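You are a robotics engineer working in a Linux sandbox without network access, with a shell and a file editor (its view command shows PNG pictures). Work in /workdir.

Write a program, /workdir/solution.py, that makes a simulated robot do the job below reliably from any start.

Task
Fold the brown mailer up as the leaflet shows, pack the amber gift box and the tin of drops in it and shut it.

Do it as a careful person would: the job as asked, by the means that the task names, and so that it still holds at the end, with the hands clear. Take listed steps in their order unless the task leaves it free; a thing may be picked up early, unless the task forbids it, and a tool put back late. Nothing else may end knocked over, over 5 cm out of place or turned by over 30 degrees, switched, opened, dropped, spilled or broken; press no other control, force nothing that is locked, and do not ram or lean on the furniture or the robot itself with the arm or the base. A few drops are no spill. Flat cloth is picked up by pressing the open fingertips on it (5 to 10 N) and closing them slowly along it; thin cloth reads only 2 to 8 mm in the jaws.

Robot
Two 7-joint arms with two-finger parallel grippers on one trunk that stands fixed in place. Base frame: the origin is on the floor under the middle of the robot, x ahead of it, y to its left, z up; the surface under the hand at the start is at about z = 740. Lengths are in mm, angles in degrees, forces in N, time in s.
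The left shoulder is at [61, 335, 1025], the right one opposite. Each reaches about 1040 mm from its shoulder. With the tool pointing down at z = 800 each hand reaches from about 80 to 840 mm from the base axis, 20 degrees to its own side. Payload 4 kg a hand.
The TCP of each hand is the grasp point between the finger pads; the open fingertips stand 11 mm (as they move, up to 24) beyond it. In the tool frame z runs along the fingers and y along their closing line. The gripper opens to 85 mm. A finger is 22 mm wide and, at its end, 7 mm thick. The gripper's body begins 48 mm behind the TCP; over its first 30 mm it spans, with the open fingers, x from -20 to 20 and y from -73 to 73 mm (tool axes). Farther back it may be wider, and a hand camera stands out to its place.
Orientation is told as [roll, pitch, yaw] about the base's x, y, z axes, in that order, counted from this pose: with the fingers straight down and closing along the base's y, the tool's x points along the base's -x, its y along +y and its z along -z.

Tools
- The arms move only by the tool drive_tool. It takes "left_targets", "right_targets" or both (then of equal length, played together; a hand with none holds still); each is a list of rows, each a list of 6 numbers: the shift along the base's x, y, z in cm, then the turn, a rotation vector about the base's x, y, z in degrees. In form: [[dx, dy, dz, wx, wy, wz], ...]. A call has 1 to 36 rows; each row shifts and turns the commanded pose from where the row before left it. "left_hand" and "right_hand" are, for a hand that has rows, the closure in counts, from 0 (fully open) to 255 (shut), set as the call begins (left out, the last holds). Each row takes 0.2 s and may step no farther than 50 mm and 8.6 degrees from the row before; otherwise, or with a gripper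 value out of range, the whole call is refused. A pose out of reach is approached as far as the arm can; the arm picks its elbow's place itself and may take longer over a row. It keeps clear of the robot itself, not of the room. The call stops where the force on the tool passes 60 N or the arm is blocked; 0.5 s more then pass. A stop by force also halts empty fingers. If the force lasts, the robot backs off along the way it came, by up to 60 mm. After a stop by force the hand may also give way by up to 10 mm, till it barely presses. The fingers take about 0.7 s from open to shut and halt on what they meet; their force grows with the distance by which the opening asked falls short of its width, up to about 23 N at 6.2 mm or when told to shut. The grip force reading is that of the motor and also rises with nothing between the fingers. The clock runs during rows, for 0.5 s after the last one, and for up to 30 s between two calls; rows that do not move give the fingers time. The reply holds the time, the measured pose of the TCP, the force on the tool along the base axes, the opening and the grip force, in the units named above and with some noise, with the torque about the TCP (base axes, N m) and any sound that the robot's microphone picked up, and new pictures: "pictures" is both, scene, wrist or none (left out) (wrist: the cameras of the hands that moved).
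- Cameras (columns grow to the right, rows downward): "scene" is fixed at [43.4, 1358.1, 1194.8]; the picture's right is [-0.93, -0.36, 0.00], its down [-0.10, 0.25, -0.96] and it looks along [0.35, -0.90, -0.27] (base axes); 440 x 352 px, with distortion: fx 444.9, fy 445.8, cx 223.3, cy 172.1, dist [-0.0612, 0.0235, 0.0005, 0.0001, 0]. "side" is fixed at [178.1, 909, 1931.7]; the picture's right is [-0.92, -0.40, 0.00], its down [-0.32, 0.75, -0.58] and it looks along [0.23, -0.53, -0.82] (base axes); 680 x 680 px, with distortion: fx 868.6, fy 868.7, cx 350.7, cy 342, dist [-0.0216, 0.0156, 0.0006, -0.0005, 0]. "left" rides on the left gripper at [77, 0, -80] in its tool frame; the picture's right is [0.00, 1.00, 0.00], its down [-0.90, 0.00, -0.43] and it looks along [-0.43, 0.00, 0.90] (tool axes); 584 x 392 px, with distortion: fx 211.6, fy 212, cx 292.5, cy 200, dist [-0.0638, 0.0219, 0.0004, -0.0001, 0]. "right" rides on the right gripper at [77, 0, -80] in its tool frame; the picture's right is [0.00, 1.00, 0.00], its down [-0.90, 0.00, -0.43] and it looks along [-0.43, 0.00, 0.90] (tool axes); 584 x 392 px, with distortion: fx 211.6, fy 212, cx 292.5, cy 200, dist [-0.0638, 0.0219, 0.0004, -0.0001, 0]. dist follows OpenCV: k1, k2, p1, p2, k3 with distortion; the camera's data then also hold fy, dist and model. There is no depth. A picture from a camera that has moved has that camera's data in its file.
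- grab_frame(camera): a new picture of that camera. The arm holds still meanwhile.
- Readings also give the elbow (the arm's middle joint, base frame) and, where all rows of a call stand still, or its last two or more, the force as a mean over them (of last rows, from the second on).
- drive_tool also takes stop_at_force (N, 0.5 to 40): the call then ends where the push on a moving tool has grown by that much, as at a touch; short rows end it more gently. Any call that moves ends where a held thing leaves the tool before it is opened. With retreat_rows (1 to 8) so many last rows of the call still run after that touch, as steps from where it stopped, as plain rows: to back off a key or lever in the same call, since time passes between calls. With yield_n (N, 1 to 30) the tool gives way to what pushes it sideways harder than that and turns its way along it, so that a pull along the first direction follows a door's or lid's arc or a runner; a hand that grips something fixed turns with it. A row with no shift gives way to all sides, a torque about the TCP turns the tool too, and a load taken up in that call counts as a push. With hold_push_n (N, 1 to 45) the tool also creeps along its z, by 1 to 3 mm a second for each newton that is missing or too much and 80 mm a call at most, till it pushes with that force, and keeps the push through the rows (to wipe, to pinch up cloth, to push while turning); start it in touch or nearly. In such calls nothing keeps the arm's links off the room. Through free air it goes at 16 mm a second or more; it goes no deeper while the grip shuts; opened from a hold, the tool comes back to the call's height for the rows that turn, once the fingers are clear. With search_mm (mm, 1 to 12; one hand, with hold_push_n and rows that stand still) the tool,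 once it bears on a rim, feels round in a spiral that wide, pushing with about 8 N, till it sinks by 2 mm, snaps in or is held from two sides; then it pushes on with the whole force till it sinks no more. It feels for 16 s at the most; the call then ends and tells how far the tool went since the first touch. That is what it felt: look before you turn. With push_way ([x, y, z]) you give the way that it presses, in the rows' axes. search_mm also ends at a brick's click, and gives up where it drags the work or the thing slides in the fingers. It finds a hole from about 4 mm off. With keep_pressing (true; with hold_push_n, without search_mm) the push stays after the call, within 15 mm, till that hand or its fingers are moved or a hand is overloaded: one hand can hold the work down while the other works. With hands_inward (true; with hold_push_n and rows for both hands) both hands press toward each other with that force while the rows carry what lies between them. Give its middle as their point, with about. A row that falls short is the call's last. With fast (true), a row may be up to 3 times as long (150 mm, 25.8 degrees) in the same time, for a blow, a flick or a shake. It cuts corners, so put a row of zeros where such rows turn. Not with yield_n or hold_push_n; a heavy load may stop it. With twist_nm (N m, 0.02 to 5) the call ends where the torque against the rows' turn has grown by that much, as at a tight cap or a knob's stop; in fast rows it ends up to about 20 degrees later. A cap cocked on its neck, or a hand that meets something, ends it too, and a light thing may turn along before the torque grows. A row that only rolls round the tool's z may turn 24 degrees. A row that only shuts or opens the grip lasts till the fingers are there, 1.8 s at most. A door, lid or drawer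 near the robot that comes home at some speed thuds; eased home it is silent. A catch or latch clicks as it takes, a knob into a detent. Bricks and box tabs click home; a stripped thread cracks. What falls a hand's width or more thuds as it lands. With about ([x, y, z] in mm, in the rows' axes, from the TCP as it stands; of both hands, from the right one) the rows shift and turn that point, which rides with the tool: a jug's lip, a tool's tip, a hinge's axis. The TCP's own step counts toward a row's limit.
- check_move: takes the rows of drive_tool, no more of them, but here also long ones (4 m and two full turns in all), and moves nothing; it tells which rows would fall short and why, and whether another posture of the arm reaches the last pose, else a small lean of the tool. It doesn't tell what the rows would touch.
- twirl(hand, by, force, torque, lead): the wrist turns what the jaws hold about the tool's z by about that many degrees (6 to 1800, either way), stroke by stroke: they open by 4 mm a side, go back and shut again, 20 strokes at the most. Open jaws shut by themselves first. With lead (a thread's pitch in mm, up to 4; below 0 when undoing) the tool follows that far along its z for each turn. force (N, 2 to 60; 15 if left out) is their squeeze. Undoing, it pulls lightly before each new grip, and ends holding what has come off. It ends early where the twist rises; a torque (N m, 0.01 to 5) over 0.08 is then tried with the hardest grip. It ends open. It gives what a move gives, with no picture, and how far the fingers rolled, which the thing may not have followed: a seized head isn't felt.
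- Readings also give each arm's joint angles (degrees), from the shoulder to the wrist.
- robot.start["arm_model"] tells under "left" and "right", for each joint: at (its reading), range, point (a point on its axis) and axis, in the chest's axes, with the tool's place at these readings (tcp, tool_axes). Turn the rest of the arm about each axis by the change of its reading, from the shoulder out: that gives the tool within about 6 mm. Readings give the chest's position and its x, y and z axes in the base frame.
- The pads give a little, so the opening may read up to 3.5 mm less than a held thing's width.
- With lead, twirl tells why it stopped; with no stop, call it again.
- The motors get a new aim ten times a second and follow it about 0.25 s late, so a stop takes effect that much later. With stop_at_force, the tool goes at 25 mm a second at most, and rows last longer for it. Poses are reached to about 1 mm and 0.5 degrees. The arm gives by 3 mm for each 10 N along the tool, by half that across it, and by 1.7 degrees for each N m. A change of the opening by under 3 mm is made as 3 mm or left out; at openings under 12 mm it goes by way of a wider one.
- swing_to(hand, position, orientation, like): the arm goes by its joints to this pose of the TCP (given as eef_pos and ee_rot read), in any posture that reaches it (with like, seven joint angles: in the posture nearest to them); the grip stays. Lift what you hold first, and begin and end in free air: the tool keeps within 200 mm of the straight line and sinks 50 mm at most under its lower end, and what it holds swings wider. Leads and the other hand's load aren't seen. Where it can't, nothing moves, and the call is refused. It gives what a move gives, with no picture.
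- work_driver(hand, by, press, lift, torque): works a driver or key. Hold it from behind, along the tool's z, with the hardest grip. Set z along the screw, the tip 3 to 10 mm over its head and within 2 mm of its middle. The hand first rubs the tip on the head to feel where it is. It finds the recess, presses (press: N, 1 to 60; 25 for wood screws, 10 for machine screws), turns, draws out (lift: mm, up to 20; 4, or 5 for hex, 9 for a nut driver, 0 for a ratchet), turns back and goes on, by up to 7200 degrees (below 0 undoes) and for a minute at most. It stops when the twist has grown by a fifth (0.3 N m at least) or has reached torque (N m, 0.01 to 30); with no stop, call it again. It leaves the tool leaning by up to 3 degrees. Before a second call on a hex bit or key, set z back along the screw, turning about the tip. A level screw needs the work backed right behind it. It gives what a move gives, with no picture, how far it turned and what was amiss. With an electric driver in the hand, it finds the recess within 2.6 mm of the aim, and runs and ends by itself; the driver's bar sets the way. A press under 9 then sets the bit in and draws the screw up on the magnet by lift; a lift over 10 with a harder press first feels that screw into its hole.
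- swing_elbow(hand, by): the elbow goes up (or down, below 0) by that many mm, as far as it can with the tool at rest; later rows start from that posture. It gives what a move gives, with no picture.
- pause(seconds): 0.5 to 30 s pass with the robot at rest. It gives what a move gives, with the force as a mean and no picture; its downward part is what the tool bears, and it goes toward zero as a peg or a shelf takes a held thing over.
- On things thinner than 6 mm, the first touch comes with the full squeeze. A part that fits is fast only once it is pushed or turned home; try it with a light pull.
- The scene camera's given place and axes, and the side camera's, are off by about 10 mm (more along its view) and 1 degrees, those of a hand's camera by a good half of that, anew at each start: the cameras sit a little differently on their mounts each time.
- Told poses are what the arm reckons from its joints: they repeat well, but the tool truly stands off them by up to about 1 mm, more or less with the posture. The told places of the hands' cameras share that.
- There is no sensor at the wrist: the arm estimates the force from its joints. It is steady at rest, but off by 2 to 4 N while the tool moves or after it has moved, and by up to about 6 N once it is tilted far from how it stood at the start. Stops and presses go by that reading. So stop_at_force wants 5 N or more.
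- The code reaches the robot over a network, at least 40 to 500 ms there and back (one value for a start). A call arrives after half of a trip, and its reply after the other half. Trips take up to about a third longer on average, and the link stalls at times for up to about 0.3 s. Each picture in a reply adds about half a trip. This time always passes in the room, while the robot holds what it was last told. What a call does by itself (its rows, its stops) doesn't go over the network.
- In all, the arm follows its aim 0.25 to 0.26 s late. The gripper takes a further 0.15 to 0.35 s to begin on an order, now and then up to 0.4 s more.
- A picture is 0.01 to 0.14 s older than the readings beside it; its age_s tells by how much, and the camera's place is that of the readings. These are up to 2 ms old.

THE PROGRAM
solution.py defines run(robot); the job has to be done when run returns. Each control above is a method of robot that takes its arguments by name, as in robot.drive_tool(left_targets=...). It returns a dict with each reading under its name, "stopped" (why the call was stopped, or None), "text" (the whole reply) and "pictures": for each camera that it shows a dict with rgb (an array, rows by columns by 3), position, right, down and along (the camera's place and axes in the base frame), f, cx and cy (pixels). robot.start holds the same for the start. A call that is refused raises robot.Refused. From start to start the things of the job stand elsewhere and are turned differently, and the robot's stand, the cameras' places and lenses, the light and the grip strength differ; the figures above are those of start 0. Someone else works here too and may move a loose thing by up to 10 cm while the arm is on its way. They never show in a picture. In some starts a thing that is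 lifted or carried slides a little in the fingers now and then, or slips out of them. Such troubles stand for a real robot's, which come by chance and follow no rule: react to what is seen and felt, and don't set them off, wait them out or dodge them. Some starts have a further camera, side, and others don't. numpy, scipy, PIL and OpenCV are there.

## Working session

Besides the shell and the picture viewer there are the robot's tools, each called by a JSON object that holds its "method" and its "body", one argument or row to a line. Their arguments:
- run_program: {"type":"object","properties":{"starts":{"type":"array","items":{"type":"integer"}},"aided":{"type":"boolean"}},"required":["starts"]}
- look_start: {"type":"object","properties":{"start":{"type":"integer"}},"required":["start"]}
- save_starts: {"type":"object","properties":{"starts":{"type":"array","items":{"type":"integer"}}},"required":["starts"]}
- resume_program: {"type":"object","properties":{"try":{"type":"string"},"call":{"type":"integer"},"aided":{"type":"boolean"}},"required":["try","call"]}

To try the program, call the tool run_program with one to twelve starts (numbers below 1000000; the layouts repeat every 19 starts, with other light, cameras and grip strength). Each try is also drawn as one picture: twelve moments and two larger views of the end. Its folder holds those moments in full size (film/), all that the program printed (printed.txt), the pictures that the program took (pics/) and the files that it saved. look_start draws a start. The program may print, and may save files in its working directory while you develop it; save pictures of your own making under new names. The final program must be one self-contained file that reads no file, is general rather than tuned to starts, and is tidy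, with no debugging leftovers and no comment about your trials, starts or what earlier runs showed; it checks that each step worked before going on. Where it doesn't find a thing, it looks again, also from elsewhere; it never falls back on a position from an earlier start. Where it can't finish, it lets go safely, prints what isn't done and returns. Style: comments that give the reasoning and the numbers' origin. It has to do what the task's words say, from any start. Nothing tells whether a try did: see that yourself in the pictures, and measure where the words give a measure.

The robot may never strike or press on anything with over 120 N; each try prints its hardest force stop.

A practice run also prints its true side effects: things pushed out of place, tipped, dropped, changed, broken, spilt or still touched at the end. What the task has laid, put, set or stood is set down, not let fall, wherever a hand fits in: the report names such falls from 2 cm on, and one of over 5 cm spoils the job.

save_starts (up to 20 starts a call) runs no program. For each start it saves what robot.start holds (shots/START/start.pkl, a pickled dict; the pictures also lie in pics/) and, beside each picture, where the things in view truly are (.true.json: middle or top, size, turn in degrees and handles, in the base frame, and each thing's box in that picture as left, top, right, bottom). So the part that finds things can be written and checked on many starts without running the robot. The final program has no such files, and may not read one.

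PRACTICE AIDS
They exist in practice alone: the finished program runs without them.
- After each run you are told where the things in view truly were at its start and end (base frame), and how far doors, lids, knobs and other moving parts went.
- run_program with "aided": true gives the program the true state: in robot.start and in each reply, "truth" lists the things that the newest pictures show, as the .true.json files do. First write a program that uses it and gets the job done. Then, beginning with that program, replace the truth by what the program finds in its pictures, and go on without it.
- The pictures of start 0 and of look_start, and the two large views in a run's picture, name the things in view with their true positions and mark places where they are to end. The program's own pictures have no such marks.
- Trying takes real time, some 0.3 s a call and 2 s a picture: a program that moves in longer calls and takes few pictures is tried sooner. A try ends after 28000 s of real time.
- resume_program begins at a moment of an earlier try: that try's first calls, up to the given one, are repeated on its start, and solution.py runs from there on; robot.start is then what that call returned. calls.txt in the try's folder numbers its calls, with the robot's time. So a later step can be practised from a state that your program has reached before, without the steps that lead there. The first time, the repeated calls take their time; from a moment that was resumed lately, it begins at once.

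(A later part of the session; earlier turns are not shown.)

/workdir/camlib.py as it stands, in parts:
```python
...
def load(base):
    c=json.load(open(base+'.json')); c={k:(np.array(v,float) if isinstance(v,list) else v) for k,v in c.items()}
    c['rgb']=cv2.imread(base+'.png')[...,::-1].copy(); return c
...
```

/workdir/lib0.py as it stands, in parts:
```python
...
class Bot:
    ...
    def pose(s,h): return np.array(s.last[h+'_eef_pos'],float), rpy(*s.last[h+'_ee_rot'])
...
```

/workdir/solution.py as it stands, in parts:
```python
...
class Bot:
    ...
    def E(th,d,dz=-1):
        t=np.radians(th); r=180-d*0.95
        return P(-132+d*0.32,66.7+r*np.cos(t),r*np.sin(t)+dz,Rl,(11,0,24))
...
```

```bash
mkdir -p /workdir/sim; cd /workdir/sim; cat > rep.py <<'E'
"""Local stand-in for the practice robot: same calls, rough physics, for designing motions."""
import numpy as np, mujoco, cv2, pickle, copy
from scipy.spatial.transform import Rotation as Rot
R0=np.diag([-1.,1.,-1.])
def rpy(r,p,y): return Rot.from_euler('xyz',[r,p,y],degrees=True).as_matrix()@R0
def rect(u0,u1,v0,v1): return [(u0,v0),(u1,v0),(u1,v1),(u0,v1)]
EAR=[(105.5,69.5),(163,69.5),(167,73),(167,116),(145,129),(105.5,132.5)]
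WING=[(97,258),(156,238),(156,191),(140,167),(125,150),(110,139),(97,136)]
# name: parent, pivot, axis, polygon, hinge length
PAN={'base':(None,(0,0),None,rect(-108.5,108.5,-66.7,66.7),0),
 'front wall':('base',(0,-66.7),(-1,0),rect(-105.5,105.5,-135.3,-66.7),211),
 'back wall':('base',(0,66.7),(1,0),rect(-105.5,105.5,66.7,134),211),
 'lid':('back wall',(0,134),(1,0),rect(-97,97,134,264),194),
 'tuck flap':('lid',(0,264),(1,0),[(-92,264),(92,264),(92,306),(86,320),(72,326),(-72,326),(-86,320),(-92,306)],184)}
for n,s in(('left',-1),('right',1)):
    m=lambda P,t=1:[(s*u,t*v) for u,v in P]
    PAN[n+' front ear']=('front wall',(s*105.5,-101),(0,-s),m(EAR,-1),63)
    PAN[n+' back ear']=('back wall',(s*105.5,101),(0,-s),m(EAR),63)
    PAN[n+' outer wall']=('base',(s*108.5,0),(0,-s),m(rect(108.5,176.5,-67,67)),133)
    PAN[n+' wall top']=(n+' outer wall',(s*176.5,0),(0,-s),m(rect(176.5,183.1,-64,64)),128)
    PAN[n+' inner wall']=(n+' wall top',(s*183.1,0),(0,-s),m([(183.1,-63),(248,-60),(248,60),(183.1,63)]),126)
    PAN[n+' lid wing']=('lid',(s*97,197),(0,-s),m(WING),122)
SH={'front wall':'F','back wall':'B','lid':'lid','tuck flap':'tuck','left front ear':'LFe','right front ear':'RFe','left back ear':'LBe','right back ear':'RBe','left outer wall':'Lo','left wall top':'Lt','left inner wall':'Li','right outer wall':'Ro','right wall top':'Rt','right inner wall':'Ri','left lid wing':'Lw','right lid wing':'Rw'}
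f3=lambda v:' '.join('%.6f'%(x/1000) for x in v)
def build(limit=135,mu_card=.4,mu_fin=.65,mu_tab=.42):
    meshes='';
    def body(n):
        nonlocal meshes
        par,pv,ax,poly,L=PAN[n]; o=np.array(PAN[par][1]) if par else np.zeros(2)
        vs=[(u-pv[0],v-pv[1],z) for u,v in poly for z in(-1.5,1.5)]
        meshes+='<mesh name="%s" vertex="%s"/>'%(n,' '.join(f3(v) for v in vs))
        s='<body name="%s" pos="%s">'%(n,f3([pv[0]-o[0],pv[1]-o[1],0]))
        s+='<joint name="%s" axis="%g %g 0" range="-40 %g" armature="2e-5" damping="%g"/>'%(n,ax[0],ax[1],limit,4e-5*L) if par else '<freejoint name="base"/>'
        s+='<geom name="%s" type="mesh" mesh="%s" density="170" friction="%g" rgba=".8 .6 .35 1"/>'%(n,n,mu_card)
        return s+''.join(body(c) for c in PAN if PAN[c][0]==n)+'</body>'
    blank=body('base')
    def box(n,x0,x1,y0,y1,z0,z1,mu=.4,rgba='.25 .25 .28 1'):
        return '<geom name="%s" type="box" pos="%s" size="%s" friction="%g" priority="2" rgba="%s" class="g"/>'%(n,f3([(x0+x1)/2,(y0+y1)/2,(z0+z1)/2]),f3([abs(x1-x0)/2,abs(y1-y0)/2,abs(z1-z0)/2]),mu,rgba)
    def bar(n,hx,a,b,t):
        return '<geom name="%s" type="box" fromto="%s %s" size="%s" priority="2" friction=".4" rgba=".3 .3 .33 1" class="g"/>'%(n,f3([0,*a]),f3([0,*b]),f3([hx,t]))
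    gr='';eq='';act=''
    for h in('left','right'):
        H=h[0].upper(); col='.75 .75 .9 1' if h=='left' else '.9 .75 .75 1'
        s='<body name="%s" gravcomp="1"><joint name="%s" type="free"/><inertial pos="0 0 0" mass="3" diaginertia=".03 .03 .03"/>'%(h,h)
        s+=box(H+':palm',-20,20,-35,35,-100,-66)+box(H+':side',-53,-20,-25,25,-117,-83)+box(H+':cam',37,96,-16,16,-110,-82,rgba='.2 .5 .2 1')+box(H+':vision',37,80,-50,50,-170,-140,rgba=col)
        s+='<geom name="%s:body" type="cylinder" fromto="0 0 -.1 0 0 -.15" size=".0375" class="g" rgba=".3 .3 .33 1"/><geom name="%s:wrist" type="cylinder" fromto="0 0 -.15 0 0 -.34" size=".044" class="g" rgba="%s"/>'%(H,H,col)
        for k,g in(('p',1),('m',-1)):
            s+='<body pos="%s" gravcomp="1"><joint name="%s%sa" axis="%d 0 0" range="-1 47" armature=".004" damping=".25"/>'%(f3([0,g*12.7,-76.6]),H,k,g)+bar(H+':knuckle'+k,19,(0,0),(g*37.6,43),5)
            s+='<body pos="%s" gravcomp="1"><joint name="%s%sb" axis="%d 0 0" armature=".001" damping=".01"/>'%(f3([0,g*37.6,43]),H,k,-g)
            s+=box(H+':pad'+k,-11,11,g*-7.7,g*-.7,7.1,44.6,mu_fin,'.1 .1 .1 1')+bar(H+':follow'+k,13,(0,4),(g*17.9,-6.4),6)+'</body></body>'
            s+='<body pos="%s" gravcomp="1"><joint name="%s%sc" axis="%d 0 0" armature=".001" damping=".01"/>'%(f3([0,g*30.6,-83.1]),H,k,g)+bar(H+':driver'+k,12,(0,0),(g*31.5,-3.8),6)+bar(H+':coupler'+k,12,(g*31.5,-3.8),(g*37.6,43),5.5)+'</body>'
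            for a,b in(('b','a'),('c','a')): eq+='<joint joint1="%s%s%s" joint2="%s%s%s" solref=".003 1" solimp=".99 .999 .001"/>'%(H,k,a,H,k,b)
        eq+='<joint joint1="%sma" joint2="%spa" solref=".003 1" solimp=".99 .999 .001"/>'%(H,H)
        act+='<position name="%s" joint="%spa" kp="42" forcerange="-2.4 2.4"/>'%(H,H)
        gr+=s+'</body>'
    xml='''<mujoco><option timestep=".001" integrator="implicitfast" cone="elliptic" impratio="5"><flag multiccd="enable"/></option>
<default><geom solref=".003 1" solimp=".95 .99 .0005"/><joint solreflimit=".003 1"/><default class="g"><geom contype="2" conaffinity="1" density="500"/></default></default>
<asset>%s</asset><worldbody><geom name="table" type="plane" size="2 2 .1" pos="0 0 .74" friction="%g" priority="1" rgba=".3 .45 .65 1"/>%s%s
<body name="gift" pos=".6 .45 .751"><freejoint name="gift"/><geom name="gift" type="box" size=".0375 .025 .011" mass=".04" friction=".5" rgba=".1 .1 .4 1"/></body>
<body name="tin" pos=".6 -.45 .75"><freejoint name="tin"/><geom name="tin" type="cylinder" size=".027 .01" mass=".04" friction=".5" rgba="1 .5 .1 1"/></body>
</worldbody><equality>%s</equality><actuator>%s</actuator></mujoco>'''%(meshes,mu_tab,blank,gr,eq,act)
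    return mujoco.MjModel.from_xml_string(xml)
def axrot(a,t):
    c,s=np.cos(t),np.sin(t); x,y,z=a
    return c*np.eye(3)+s*np.array([[0,-z,y],[z,0,-x],[-y,x,0]])+(1-c)*np.outer(a,a)
class Arm:
    def __init__(s,m):
        s.at=np.radians(m['at']); s.rng=np.radians(m['range']); s.pt=np.array(m['point'])+[0,0,1024.8]; s.ax=np.array(m['axis']); s.ax/=np.linalg.norm(s.ax,axis=1)[:,None]
        s.tcp=np.array(m['tcp'])+[0,0,1024.8]; s.R=np.array(m['tool_axes']).T; s.q=s.at.copy()
    def fk(s,q):
        R=np.eye(3); t=np.zeros(3); P=[];A=[]
        for i in range(7):
            p=R@s.pt[i]+t; a=R@s.ax[i]; P.append(p); A.append(a); Q=axrot(a,q[i]-s.at[i]); R=Q@R; t=Q@(t-p)+p
        return R@s.tcp+t,R@s.R,np.array(P),np.array(A)
    def ik(s,p,R,n=25):
        q=s.q.copy()
        for it in range(n):
            x,Q,P,A=s.fk(q); e=np.r_[(p-x)/300,Rot.from_matrix(R@Q.T).as_rotvec()]
            if it>1 and np.abs(e).max()<5e-4: break
            J=np.vstack([np.cross(A,x-P).T/300,A.T]); mid=s.rng.mean(1); u=(q-mid)/(s.rng[:,1]-mid)
            w=np.ones(7)
            for _ in range(2):
                Jw=J*w; G=Jw.T@np.linalg.inv(Jw@Jw.T+1e-3*np.eye(6)); z=-.25*u**7*w if it<6 else 0*u
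                if it<6: z=z+.05*np.cross(A,P[3]-P)[:,2]/420*np.r_[1,1,1,0,0,0,0]
                dq=w*(G@e+z-G@(Jw@z)); bad=((q+dq<s.rng[:,0])|(q+dq>s.rng[:,1]))&(w>0)
                if not bad.any(): break
                w[bad]=0
            q=np.clip(q+dq*min(1,.2/np.abs(dq).max()),*s.rng.T)
        x,Q,P,A=s.fk(q); s.q=q; s.P=P
        return np.linalg.norm(p-x),np.degrees(Rot.from_matrix(R@Q.T).magnitude())
class Refused(Exception): pass
def qopen(w):
    """knuckle angle for an opening w (mm)"""
    return np.arctan2(37.6,43)-np.arcsin(np.clip((w/2+7.7-12.7)/57.12,-1,1))
class Robot:
    Refused=Refused
    def __init__(s,pose=(430,0,-90),angles={},seed=0,ik=True,soft=1.,slope=.59,**kw):
        s.m=m=build(**kw); s.d=d=mujoco.MjData(m); s.useik=ik; s.slope=slope
        st=pickle.load(open('/workdir/shots/5/start.pkl','rb')); s.am=st['arm_model']; s.arm={h:Arm(s.am[h]) for h in('left','right')}
        s.names=[n for n in PAN if n!='base']; s.jid=np.array([m.joint(n).id for n in s.names]); s.qa=m.jnt_qposadr[s.jid]
        s.L=np.array([PAN[n][4] for n in s.names])/211*soft; s.top=np.full(16,11.); s.rest=np.zeros(16); s.latch={'left':0,'right':0}
        q=d.joint('base').qpos; q[:3]=[pose[0]/1e3,pose[1]/1e3,.7415]; q[3:]=Rot.from_euler('z',pose[2],degrees=True).as_quat(scalar_first=True)
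        for n,a in angles.items():
            i=s.names.index({v:k for k,v in SH.items()}[n]); now,top=a; d.qpos[s.qa[i]]=np.radians(now); s.top[i]=top; s.rest[i]=max(0,slope*(top-11))
        s.cmd={};s.grip={'left':0,'right':0}; s.gnow={'left':0.,'right':0.}; s.F={}; s.hist=[]; s.touch={}; s.frames=[]; s.warn=[]
        for h in s.arm:
            a=s.arm[h]; s.cmd[h]=(a.tcp.copy(),rpy(0,0,0)); q=d.joint(h).qpos; q[:3]=a.tcp/1e3; q[3:]=Rot.from_matrix(rpy(0,0,0)).as_quat(scalar_first=True)
            k=m.joint(h).dofadr[0]; m.dof_damping[k:k+3]=150; m.dof_damping[k+3:k+6]=2; a.ik(*s.cmd[h])
        s.aim=dict(s.cmd); s.gname=[m.geom(i).name for i in range(m.ngeom)]; s.bid={h:m.body(h).id for h in s.arm}
        mujoco.mj_forward(m,d); s.run(.3); s.start=s.reply(None); s.start['arm_model']=s.am
    def crease(s):
        th=np.degrees(s.d.qpos[s.qa]); s.top=np.maximum(s.top,th); back=s.top-s.slope*(s.top-11)
        s.rest=np.clip(s.rest,th-back,th+back); M=(.28+.17*np.exp(-(s.top-11)/20))*s.L; k=M/np.radians(back); r=s.rest.copy()
        for h in s.latch:
            i=[s.names.index(h+n) for n in(' outer wall',' wall top',' inner wall')]
            if not s.latch[h] and abs(th[i[0]]-90)<6 and abs(th[i].sum()-270)<3 and abs(th[i[1]]-90)<25: s.latch[h]=1; s.sound='click'
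            if s.latch[h]: r[i]=90; k[i]=4
        s.m.jnt_stiffness[s.jid]=k; s.m.qpos_spring[s.qa]=np.radians(r)
    def tool(s,h): b=s.bid[h]; return s.d.xpos[b]*1e3,s.d.xmat[b].reshape(3,3).copy()
    def tick(s):
        for i,h in enumerate(('left','right')):
            p,R=s.tool(h); P,Q=s.aim[h]; e=P-p; a=R[:,2]; ax=a*(a@e); F=ax/.36+(e-ax)/.6; E=Q@R.T
            w=.5*np.array([E[2,1]-E[1,2],E[0,2]-E[2,0],E[1,0]-E[0,1]]); s.d.xfrc_applied[s.bid[h]]=np.r_[F,34*w]
            s.F[h]=-(F-150*s.d.joint(h).qvel[:3]); s.gnow[h]+=np.clip(s.grip[h]-s.gnow[h],-1.5,1.5)
            s.d.ctrl[i]=qopen(85.2-s.gnow[h]/3-(6 if s.gnow[h]>254 else 0))
        s.crease(); mujoco.mj_step(s.m,s.d,4)
    def contacts(s):
        f=np.zeros(6); acc={}
        for i,(a,b) in enumerate(s.d.contact.geom):
            mujoco.mj_contactForce(s.m,s.d,i,f); k=tuple(sorted((SH.get(s.gname[a],s.gname[a]),SH.get(s.gname[b],s.gname[b])))); acc[k]=acc.get(k,0)+f[0]
        for k,v in acc.items():
            if v>.15 and ('table' not in k or ':' in k[0]+k[1]): s.touch[k]=max(s.touch.get(k,0),v)
    def run(s,t):
        for i in range(int(t/.004)):
            s.tick()
            if i%25==24: s.contacts()
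    def gap(s):
        L=[i for i,n in enumerate(s.gname) if n[:2]=='L:']; R=[i for i,n in enumerate(s.gname) if n[:2]=='R:']; x=s.d.geom_xpos; rb=s.m.geom_rbound
        D=np.linalg.norm(x[L][:,None]-x[R][None],axis=2)-rb[L][:,None]-rb[R][None]; best=(.03,'')
        for i,j in zip(*np.where(D<.03)):
            g=mujoco.mj_geomDistance(s.m,s.d,L[i],R[j],.03,None)
            if g<best[0]: best=(g,s.gname[L[i]]+'/'+s.gname[R[j]])
        return best
    def drive_tool(s,left_targets=None,right_targets=None,left_hand=None,right_hand=None,stop_at_force=None,pictures=None,**k):
        rows={h:np.array(r,float) for h,r in(('left',left_targets),('right',right_targets)) if r is not None}
        n=len(next(iter(rows.values()))); s.sound=None; text=''; stop=None; near=(.03,'')
        if n>36 or any(len(r)!=n or np.linalg.norm(r[:,:3],axis=1).max()>5.001 or np.linalg.norm(r[:,3:],axis=1).max()>8.601 for r in rows.values()): raise Refused('rows')
        for h,g in(('left',left_hand),('right',right_hand)):
            if g is not None and h in rows: s.grip[h]=g
        F0={h:s.F[h].copy() for h in rows}
        for i in range(n):
            N=50
            if stop_at_force: N=max(50,int(max(np.linalg.norm(r[i,:3]) for r in rows.values())*10/25/.004))
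            new={h:(s.cmd[h][0]+r[i,:3]*10,Rot.from_rotvec(r[i,3:],degrees=True).as_matrix()@s.cmd[h][1]) for h,r in rows.items()}
            if s.useik:
                for h in rows:
                    if np.abs(rows[h][i]).max()>0:
                        e=s.arm[h].ik(*new[h])
                        if e[0]>3 or e[1]>2: s.warn.append('REACH %s %.0fmm %.0fdeg q=%s'%(h,*e,np.degrees(s.arm[h].q).round()))
            dR={h:Rot.from_rotvec(r[i,3:]/N,degrees=True).as_matrix() for h,r in rows.items()}
            for j in range(N):
                for h,r in rows.items(): s.aim[h]=(s.aim[h][0]+r[i,:3]*10/N,dR[h]@s.aim[h][1])
                s.tick()
                if j%25==24: s.contacts()
                for h in rows:
                    if np.linalg.norm(s.F[h])>60: stop='force over 60 N'
                    if stop_at_force and j>10 and np.linalg.norm(s.F[h]-F0[h])>stop_at_force: stop='touch'
                if stop: break
            s.cmd=dict(s.aim); near=min(near,s.gap())
            if stop: break
        s.run(.5)
        if near[0]<.02: s.warn.append('NEAR %.0fmm %s'%(near[0]*1e3,near[1]))
        return s.reply(stop,text)
    def pause(s,seconds): s.sound=None; s.run(seconds); return s.reply(None)
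    def truth(s):
        d=s.d; b=d.body('base'); R=b.xmat.reshape(3,3)
        T=[{'name':'brown mailer','centre':list(b.xpos*1e3),'yaw':round(np.degrees(np.arctan2(R[1,0],R[0,0])),1),'tilt':round(np.degrees(np.arccos(min(1,R[2,2]))))}]
        for n,a in zip(s.names,s.qa): T.append({'name':'brown mailer '+n,'pivot':list(d.body(n).xpos*1e3),'now':round(np.degrees(d.qpos[a]),1)})
        for n,k in(('amber gift box','gift'),('tin of drops','tin')):
            R=d.body(k).xmat.reshape(3,3); T.append({'name':n,'centre':list(d.body(k).xpos*1e3),'yaw':np.degrees(np.arctan2(R[1,0],R[0,0]))})
        return T
    def reply(s,stop,text=''):
        o={'stopped':stop,'text':text+(' sound: click' if getattr(s,'sound',None) else ''),'time_s':s.d.time,'pictures':{},'truth':s.truth()}
        for h in s.arm:
            p,R=s.tool(h); q=s.d.joint(h[0].upper()+'pa').qpos[0]
            o[h+'_eef_pos']=list(p); o[h+'_ee_rot']=list(Rot.from_matrix(R@R0).as_euler('xyz',degrees=True)); o[h+'_contact_force']=list(s.F[h]); o[h+'_ft_torque']=[0,0,0]
            o[h+'_grip_width']=2*(57.12*np.sin(np.arctan2(37.6,43)-q)+5); o[h+'_grip_force']=0; o[h+'_joint angles']=list(np.degrees(s.arm[h].q))
        return o
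    def notes(s):
        t=' '.join('%s~%s:%.0f'%(*k,v) for k,v in s.touch.items()); w=s.warn[:1]+s.warn[-1:] if len(s.warn)>2 else s.warn; s.touch={}; s.warn=[]
        return t+(' !! '+' ; '.join(w) if w else '')
    def view(s,az=200,el=30,dist=900,W=400,H=330,f=640,at=None):
        m,d=s.m,s.d; c=d.body('base').xpos+[0,0,.07] if at is None else np.array(at)/1e3; az,el=np.radians([az,el])
        n=np.array([np.cos(az)*np.cos(el),np.sin(az)*np.cos(el),np.sin(el)]); r=np.array([-np.sin(az),np.cos(az),0]); dn=np.cross(r,n)
        X,Y=np.meshgrid((np.arange(W)-W/2)/f,(np.arange(H)-H/2)/f); D=(-n+X[...,None]*r+Y[...,None]*dn).reshape(-1,3); D/=np.linalg.norm(D,axis=1)[:,None]
        g=np.zeros(W*H,np.int32); t=np.zeros(W*H); N=np.zeros(W*H*3)
        mujoco.mj_multiRay(m,d,c+n*dist/1e3,D.ravel(),None,1,-1,g,t,N,W*H,10)
        N=N.reshape(-1,3); sh=.55+.3*np.abs(N@np.array([.3,.5,.81]))+.2*np.abs((N*D).sum(1))
        im=(np.clip(m.geom_rgba[g,:3]*sh[:,None],0,1)*255).reshape(H,W,3); G=g.reshape(H,W); im[G<0]=220
        e=np.zeros((H,W),bool); e[1:]|=G[1:]!=G[:-1]; e[:,1:]|=G[:,1:]!=G[:,:-1]; im[e]*=.45
        return im[...,::-1].astype(np.uint8).copy()
    def snap(s,tag,**k):
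        im=s.view(**k); cv2.putText(im,tag,(4,14),0,.5,(0,0,255),1); s.frames.append(im)
    def sheet(s,fn='/workdir/view/a.png',cols=4):
        F=s.frames+[s.frames[0]*0]*(-len(s.frames)%cols); cv2.imwrite(fn,np.vstack([np.hstack(F[i:i+cols]) for i in range(0,len(F),cols)])); s.frames=[]
E
cat > t0.py <<'E'
from rep import *
import time
t=time.time()
r=Robot(angles={'F':(72,135),'B':(70,135),'LFe':(72,135),'LBe':(72,135)})
print(time.time()-t)
t=time.time()
o=r.drive_tool(left_targets=[[0,-1,-2,0,0,0]]*8,right_targets=[[-1,2,-2,0,0,0]]*8,right_hand=255)
print(time.time()-t,o['time_s'],o['right_grip_width'],o['left_grip_width'],r.notes(),[(x['name'][13:],x.get('now')) for x in o['truth']])
t=time.time();r.snap('a');r.snap('b',az=90,el=10);r.snap('c',az=180,el=10);print(time.time()-t); r.sheet(cols=3)
E
python3 t0.py
```

```text
0.0442807674407959
0.24211382865905762 2.3999999999998467 -1.6324073037347198 85.19999928280738  [('', None), ('front wall', np.float64(73.0)), ('back wall', np.float64(68.5)), ('lid', np.float64(-0.3)), ('tuck flap', np.float64(-0.0)), ('left front ear', np.float64(73.1)), ('left back ear', np.float64(73.1)), ('left outer wall', np.float64(0.0)), ('left wall top', np.float64(-0.0)), ('left inner wall', np.float64(-0.0)), ('left lid wing', np.float64(-0.0)), ('right front ear', np.float64(-0.0)), ('right back ear', np.float64(-0.0)), ('right outer wall', np.float64(0.0)), ('right wall top', np.float64(-0.0)), ('right inner wall', np.float64(-0.0)), ('right lid wing', np.float64(-0.0)), ('x', None), ('', None)]
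0.19900798797607422
```

View /workdir/view/a.png

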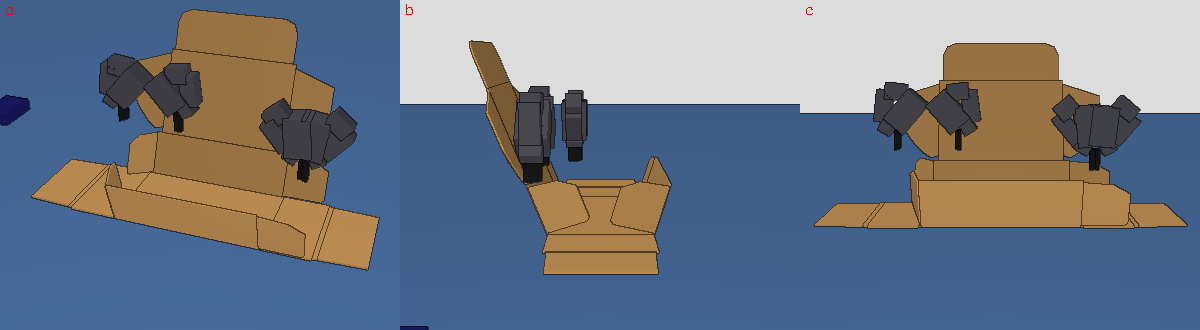

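```bash
cd /workdir/sim; python3 - <<'E'
s=open('rep.py').read()
s=s.replace('''return '<geom name="%s" type="box" fromto="%s %s" size="%s" priority="2" friction=".4" rgba=".3 .3 .33 1" class="g"/>'%(n,f3([0,*a]),f3([0,*b]),f3([hx,t]))''',
'''a=np.array(a,float);b=np.array(b,float);e=b-a
        return '<geom name="%s" type="box" pos="%s" size="%s" euler="%g 0 0" priority="2" friction=".4" rgba=".3 .3 .33 1" class="g"/>'%(n,f3([0,*(a+b)/2]),f3([hx,np.hypot(*e)/2,t]),np.degrees(np.arctan2(e[1],e[0])))''')
s=s.replace('''s+=box(H+':palm\'''','''s+='<body gravcomp="1">'+box(H+':palm\'''')
s=s.replace('''class="g" rgba="%s"/>'%(H,H,col)''','''class="g" rgba="%s"/></body>'%(H,H,col)''')
s=s.replace('density="500"','density="50"')
open('rep.py','w').write(s)
E
python3 t0.py | cut -c1-200
```

```text
0.04092001914978027
0.220245361328125 2.3999999999998467 -1.632868689494611 85.2000000085095  [('', None), ('front wall', np.float64(73.0)), ('back wall', np.float64(68.5)), ('lid', np.float64(-0.3)), ('tuck flap', np.fl
0.18794822692871094
```

View /workdir/view/a.png

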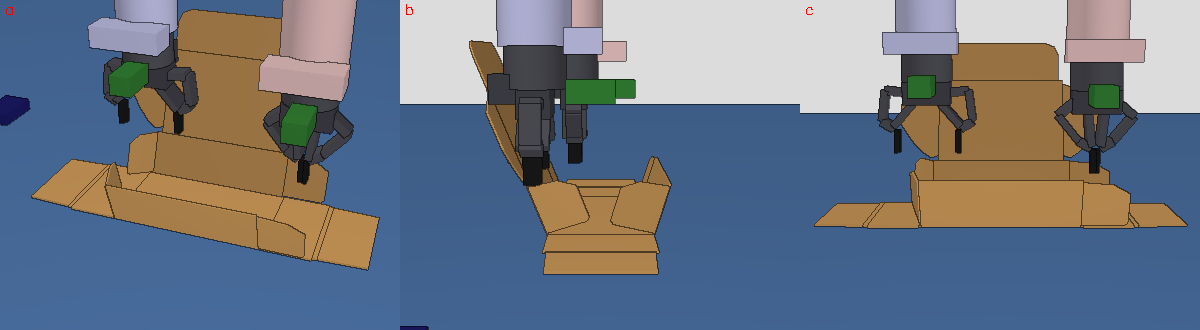

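View /workdir/view/ortho.png

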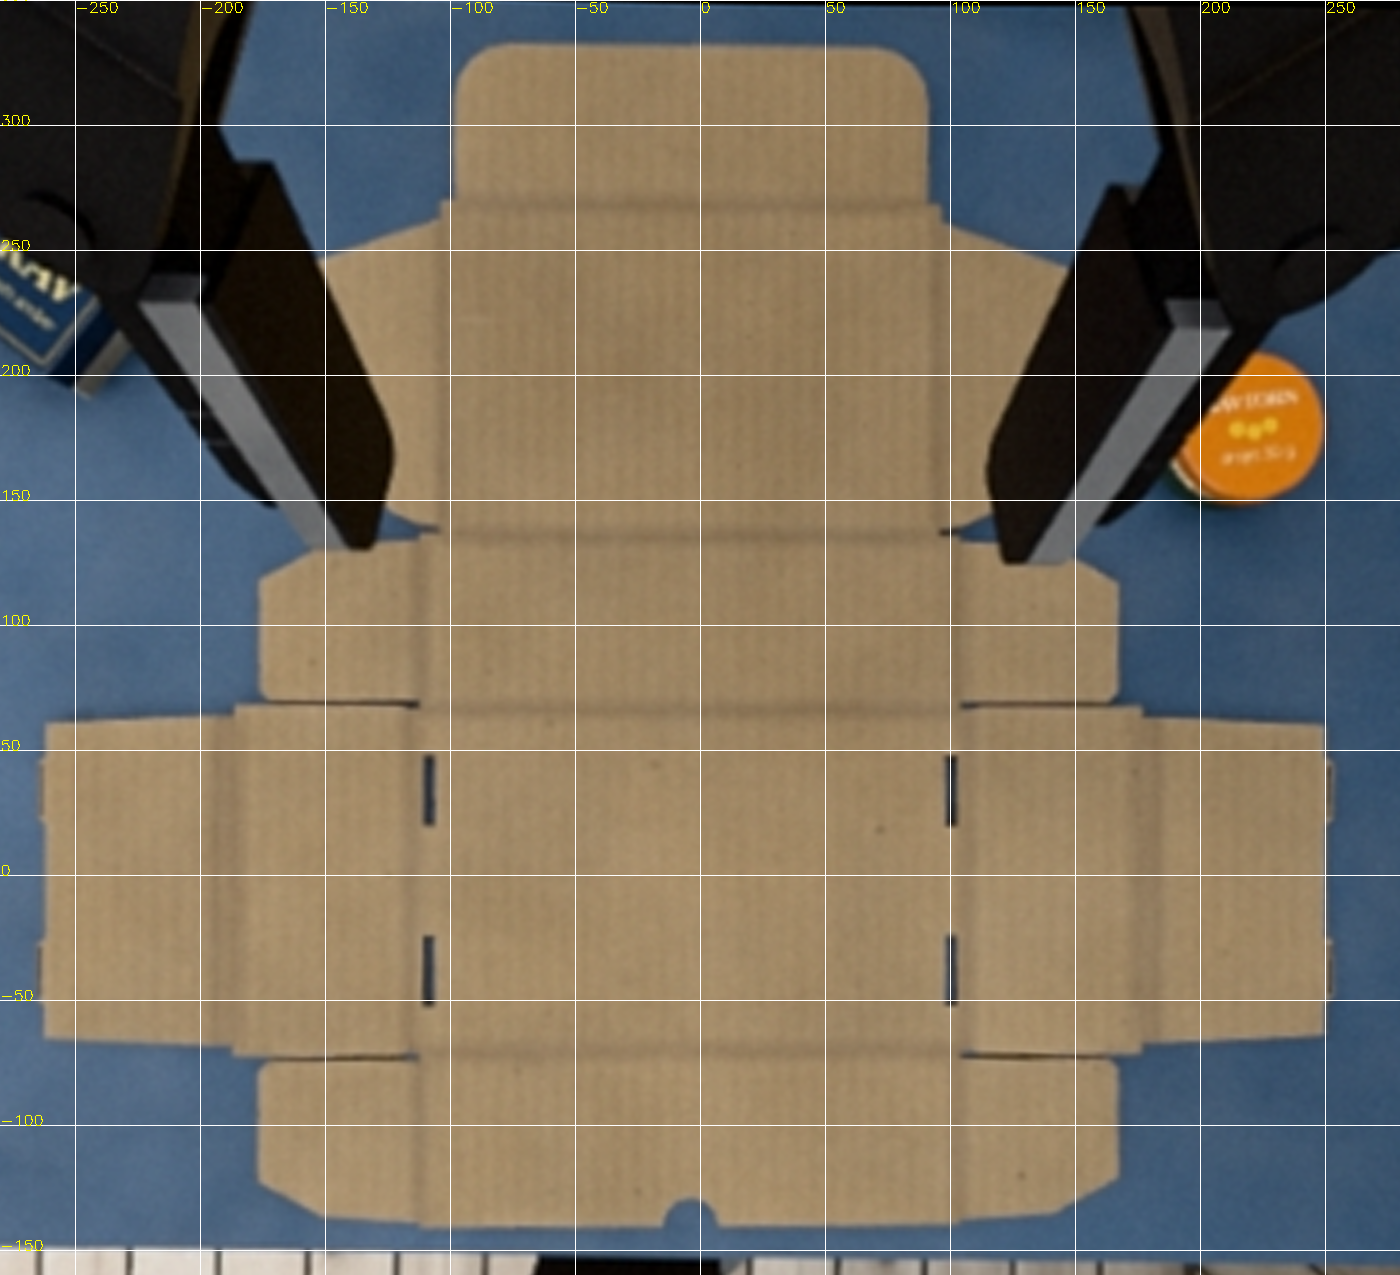

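```bash
cd /workdir; python3 - <<'E'
import json,glob
for s in range(19):
    T={}
    for f in glob.glob(f'shots/{s}/pics/*.true.json'):
        for t in json.load(open(f))['things']: T[t['name']]=t
    g=lambda n:(T[n]['centre'][:2],T[n]['yaw']) if n in T else None
    print(s,g('brown mailer'),g('amber gift box'),g('tin of drops'),[(n,T[n].get('centre'),T[n].get('yaw'),T[n].get('size')) for n in T if 'mailer' not in n and n not in('amber gift box','tin of drops')], 'side' if glob.glob(f'shots/{s}/pics/*side.png') else '')
E
```

```text
0 ([480.0, 166.0], -58.0) ([483.0, 561.0], 50.0) ([533.0, -177.0], 60.0) [] side
1 ([482.0, 18.0], -155.0) ([308.0, 172.0], 12.0) ([518.0, -360.0], -31.0) [] side
2 ([533.0, 109.0], 156.0) ([601.0, 424.0], 152.0) ([416.0, -327.0], 93.0) [] side
3 ([507.0, -19.0], -144.0) ([519.0, 312.0], 154.0) ([414.0, -323.0], 139.0) [] side
4 ([541.0, 58.0], 145.0) ([570.0, 326.0], -9.0) ([639.0, -290.0], 14.0) [] side
5 ([431.0, -50.0], -89.0) ([655.0, 203.0], -127.0) ([607.0, -255.0], -81.0) [] side
6 ([502.0, 87.0], -111.0) ([613.0, 449.0], -163.0) ([647.0, -246.0], -64.0) [] side
7 ([432.0, 35.0], -50.0) ([372.0, 361.0], -154.0) ([508.0, -252.0], -136.0) [] side
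8 ([412.0, 84.0], -98.0) ([599.0, 293.0], -24.0) ([470.0, -227.0], 62.0) [] side
9 ([437.0, -43.0], -55.0) ([416.0, 253.0], 53.0) ([360.0, -318.0], 141.0) [] side
10 ([396.0, -14.0], -111.0) ([451.0, 321.0], -163.0) ([422.0, -324.0], -42.0) [] side
11 ([370.0, -44.0], -127.0) ([376.0, 254.0], -53.0) ([392.0, -449.0], 148.0) [] side
12 ([522.0, -133.0], -44.0) ([490.0, 239.0], 80.0) ([347.0, -318.0], 101.0) [] side
13 ([519.0, -17.0], -60.0) ([555.0, 266.0], 66.0) ([507.0, -486.0], -154.0) [] side
14 ([435.0, -157.0], -49.0) ([272.0, 247.0], -122.0) ([462.0, -532.0], 100.0) [] side
15 ([542.0, -123.0], -150.0) ([596.0, 134.0], -109.0) ([599.0, -536.0], 175.0) [] side
16 ([459.0, -36.0], -144.0) ([417.0, 313.0], -67.0) ([512.0, -417.0], -147.0) [] side
17 ([422.0, 200.0], -152.0) ([398.0, 446.0], -67.0) ([610.0, -254.0], 18.0) [] side
18 ([503.0, -126.0], -24.0) ([396.0, 261.0], 83.0) ([355.0, -354.0], -133.0) [] side
```

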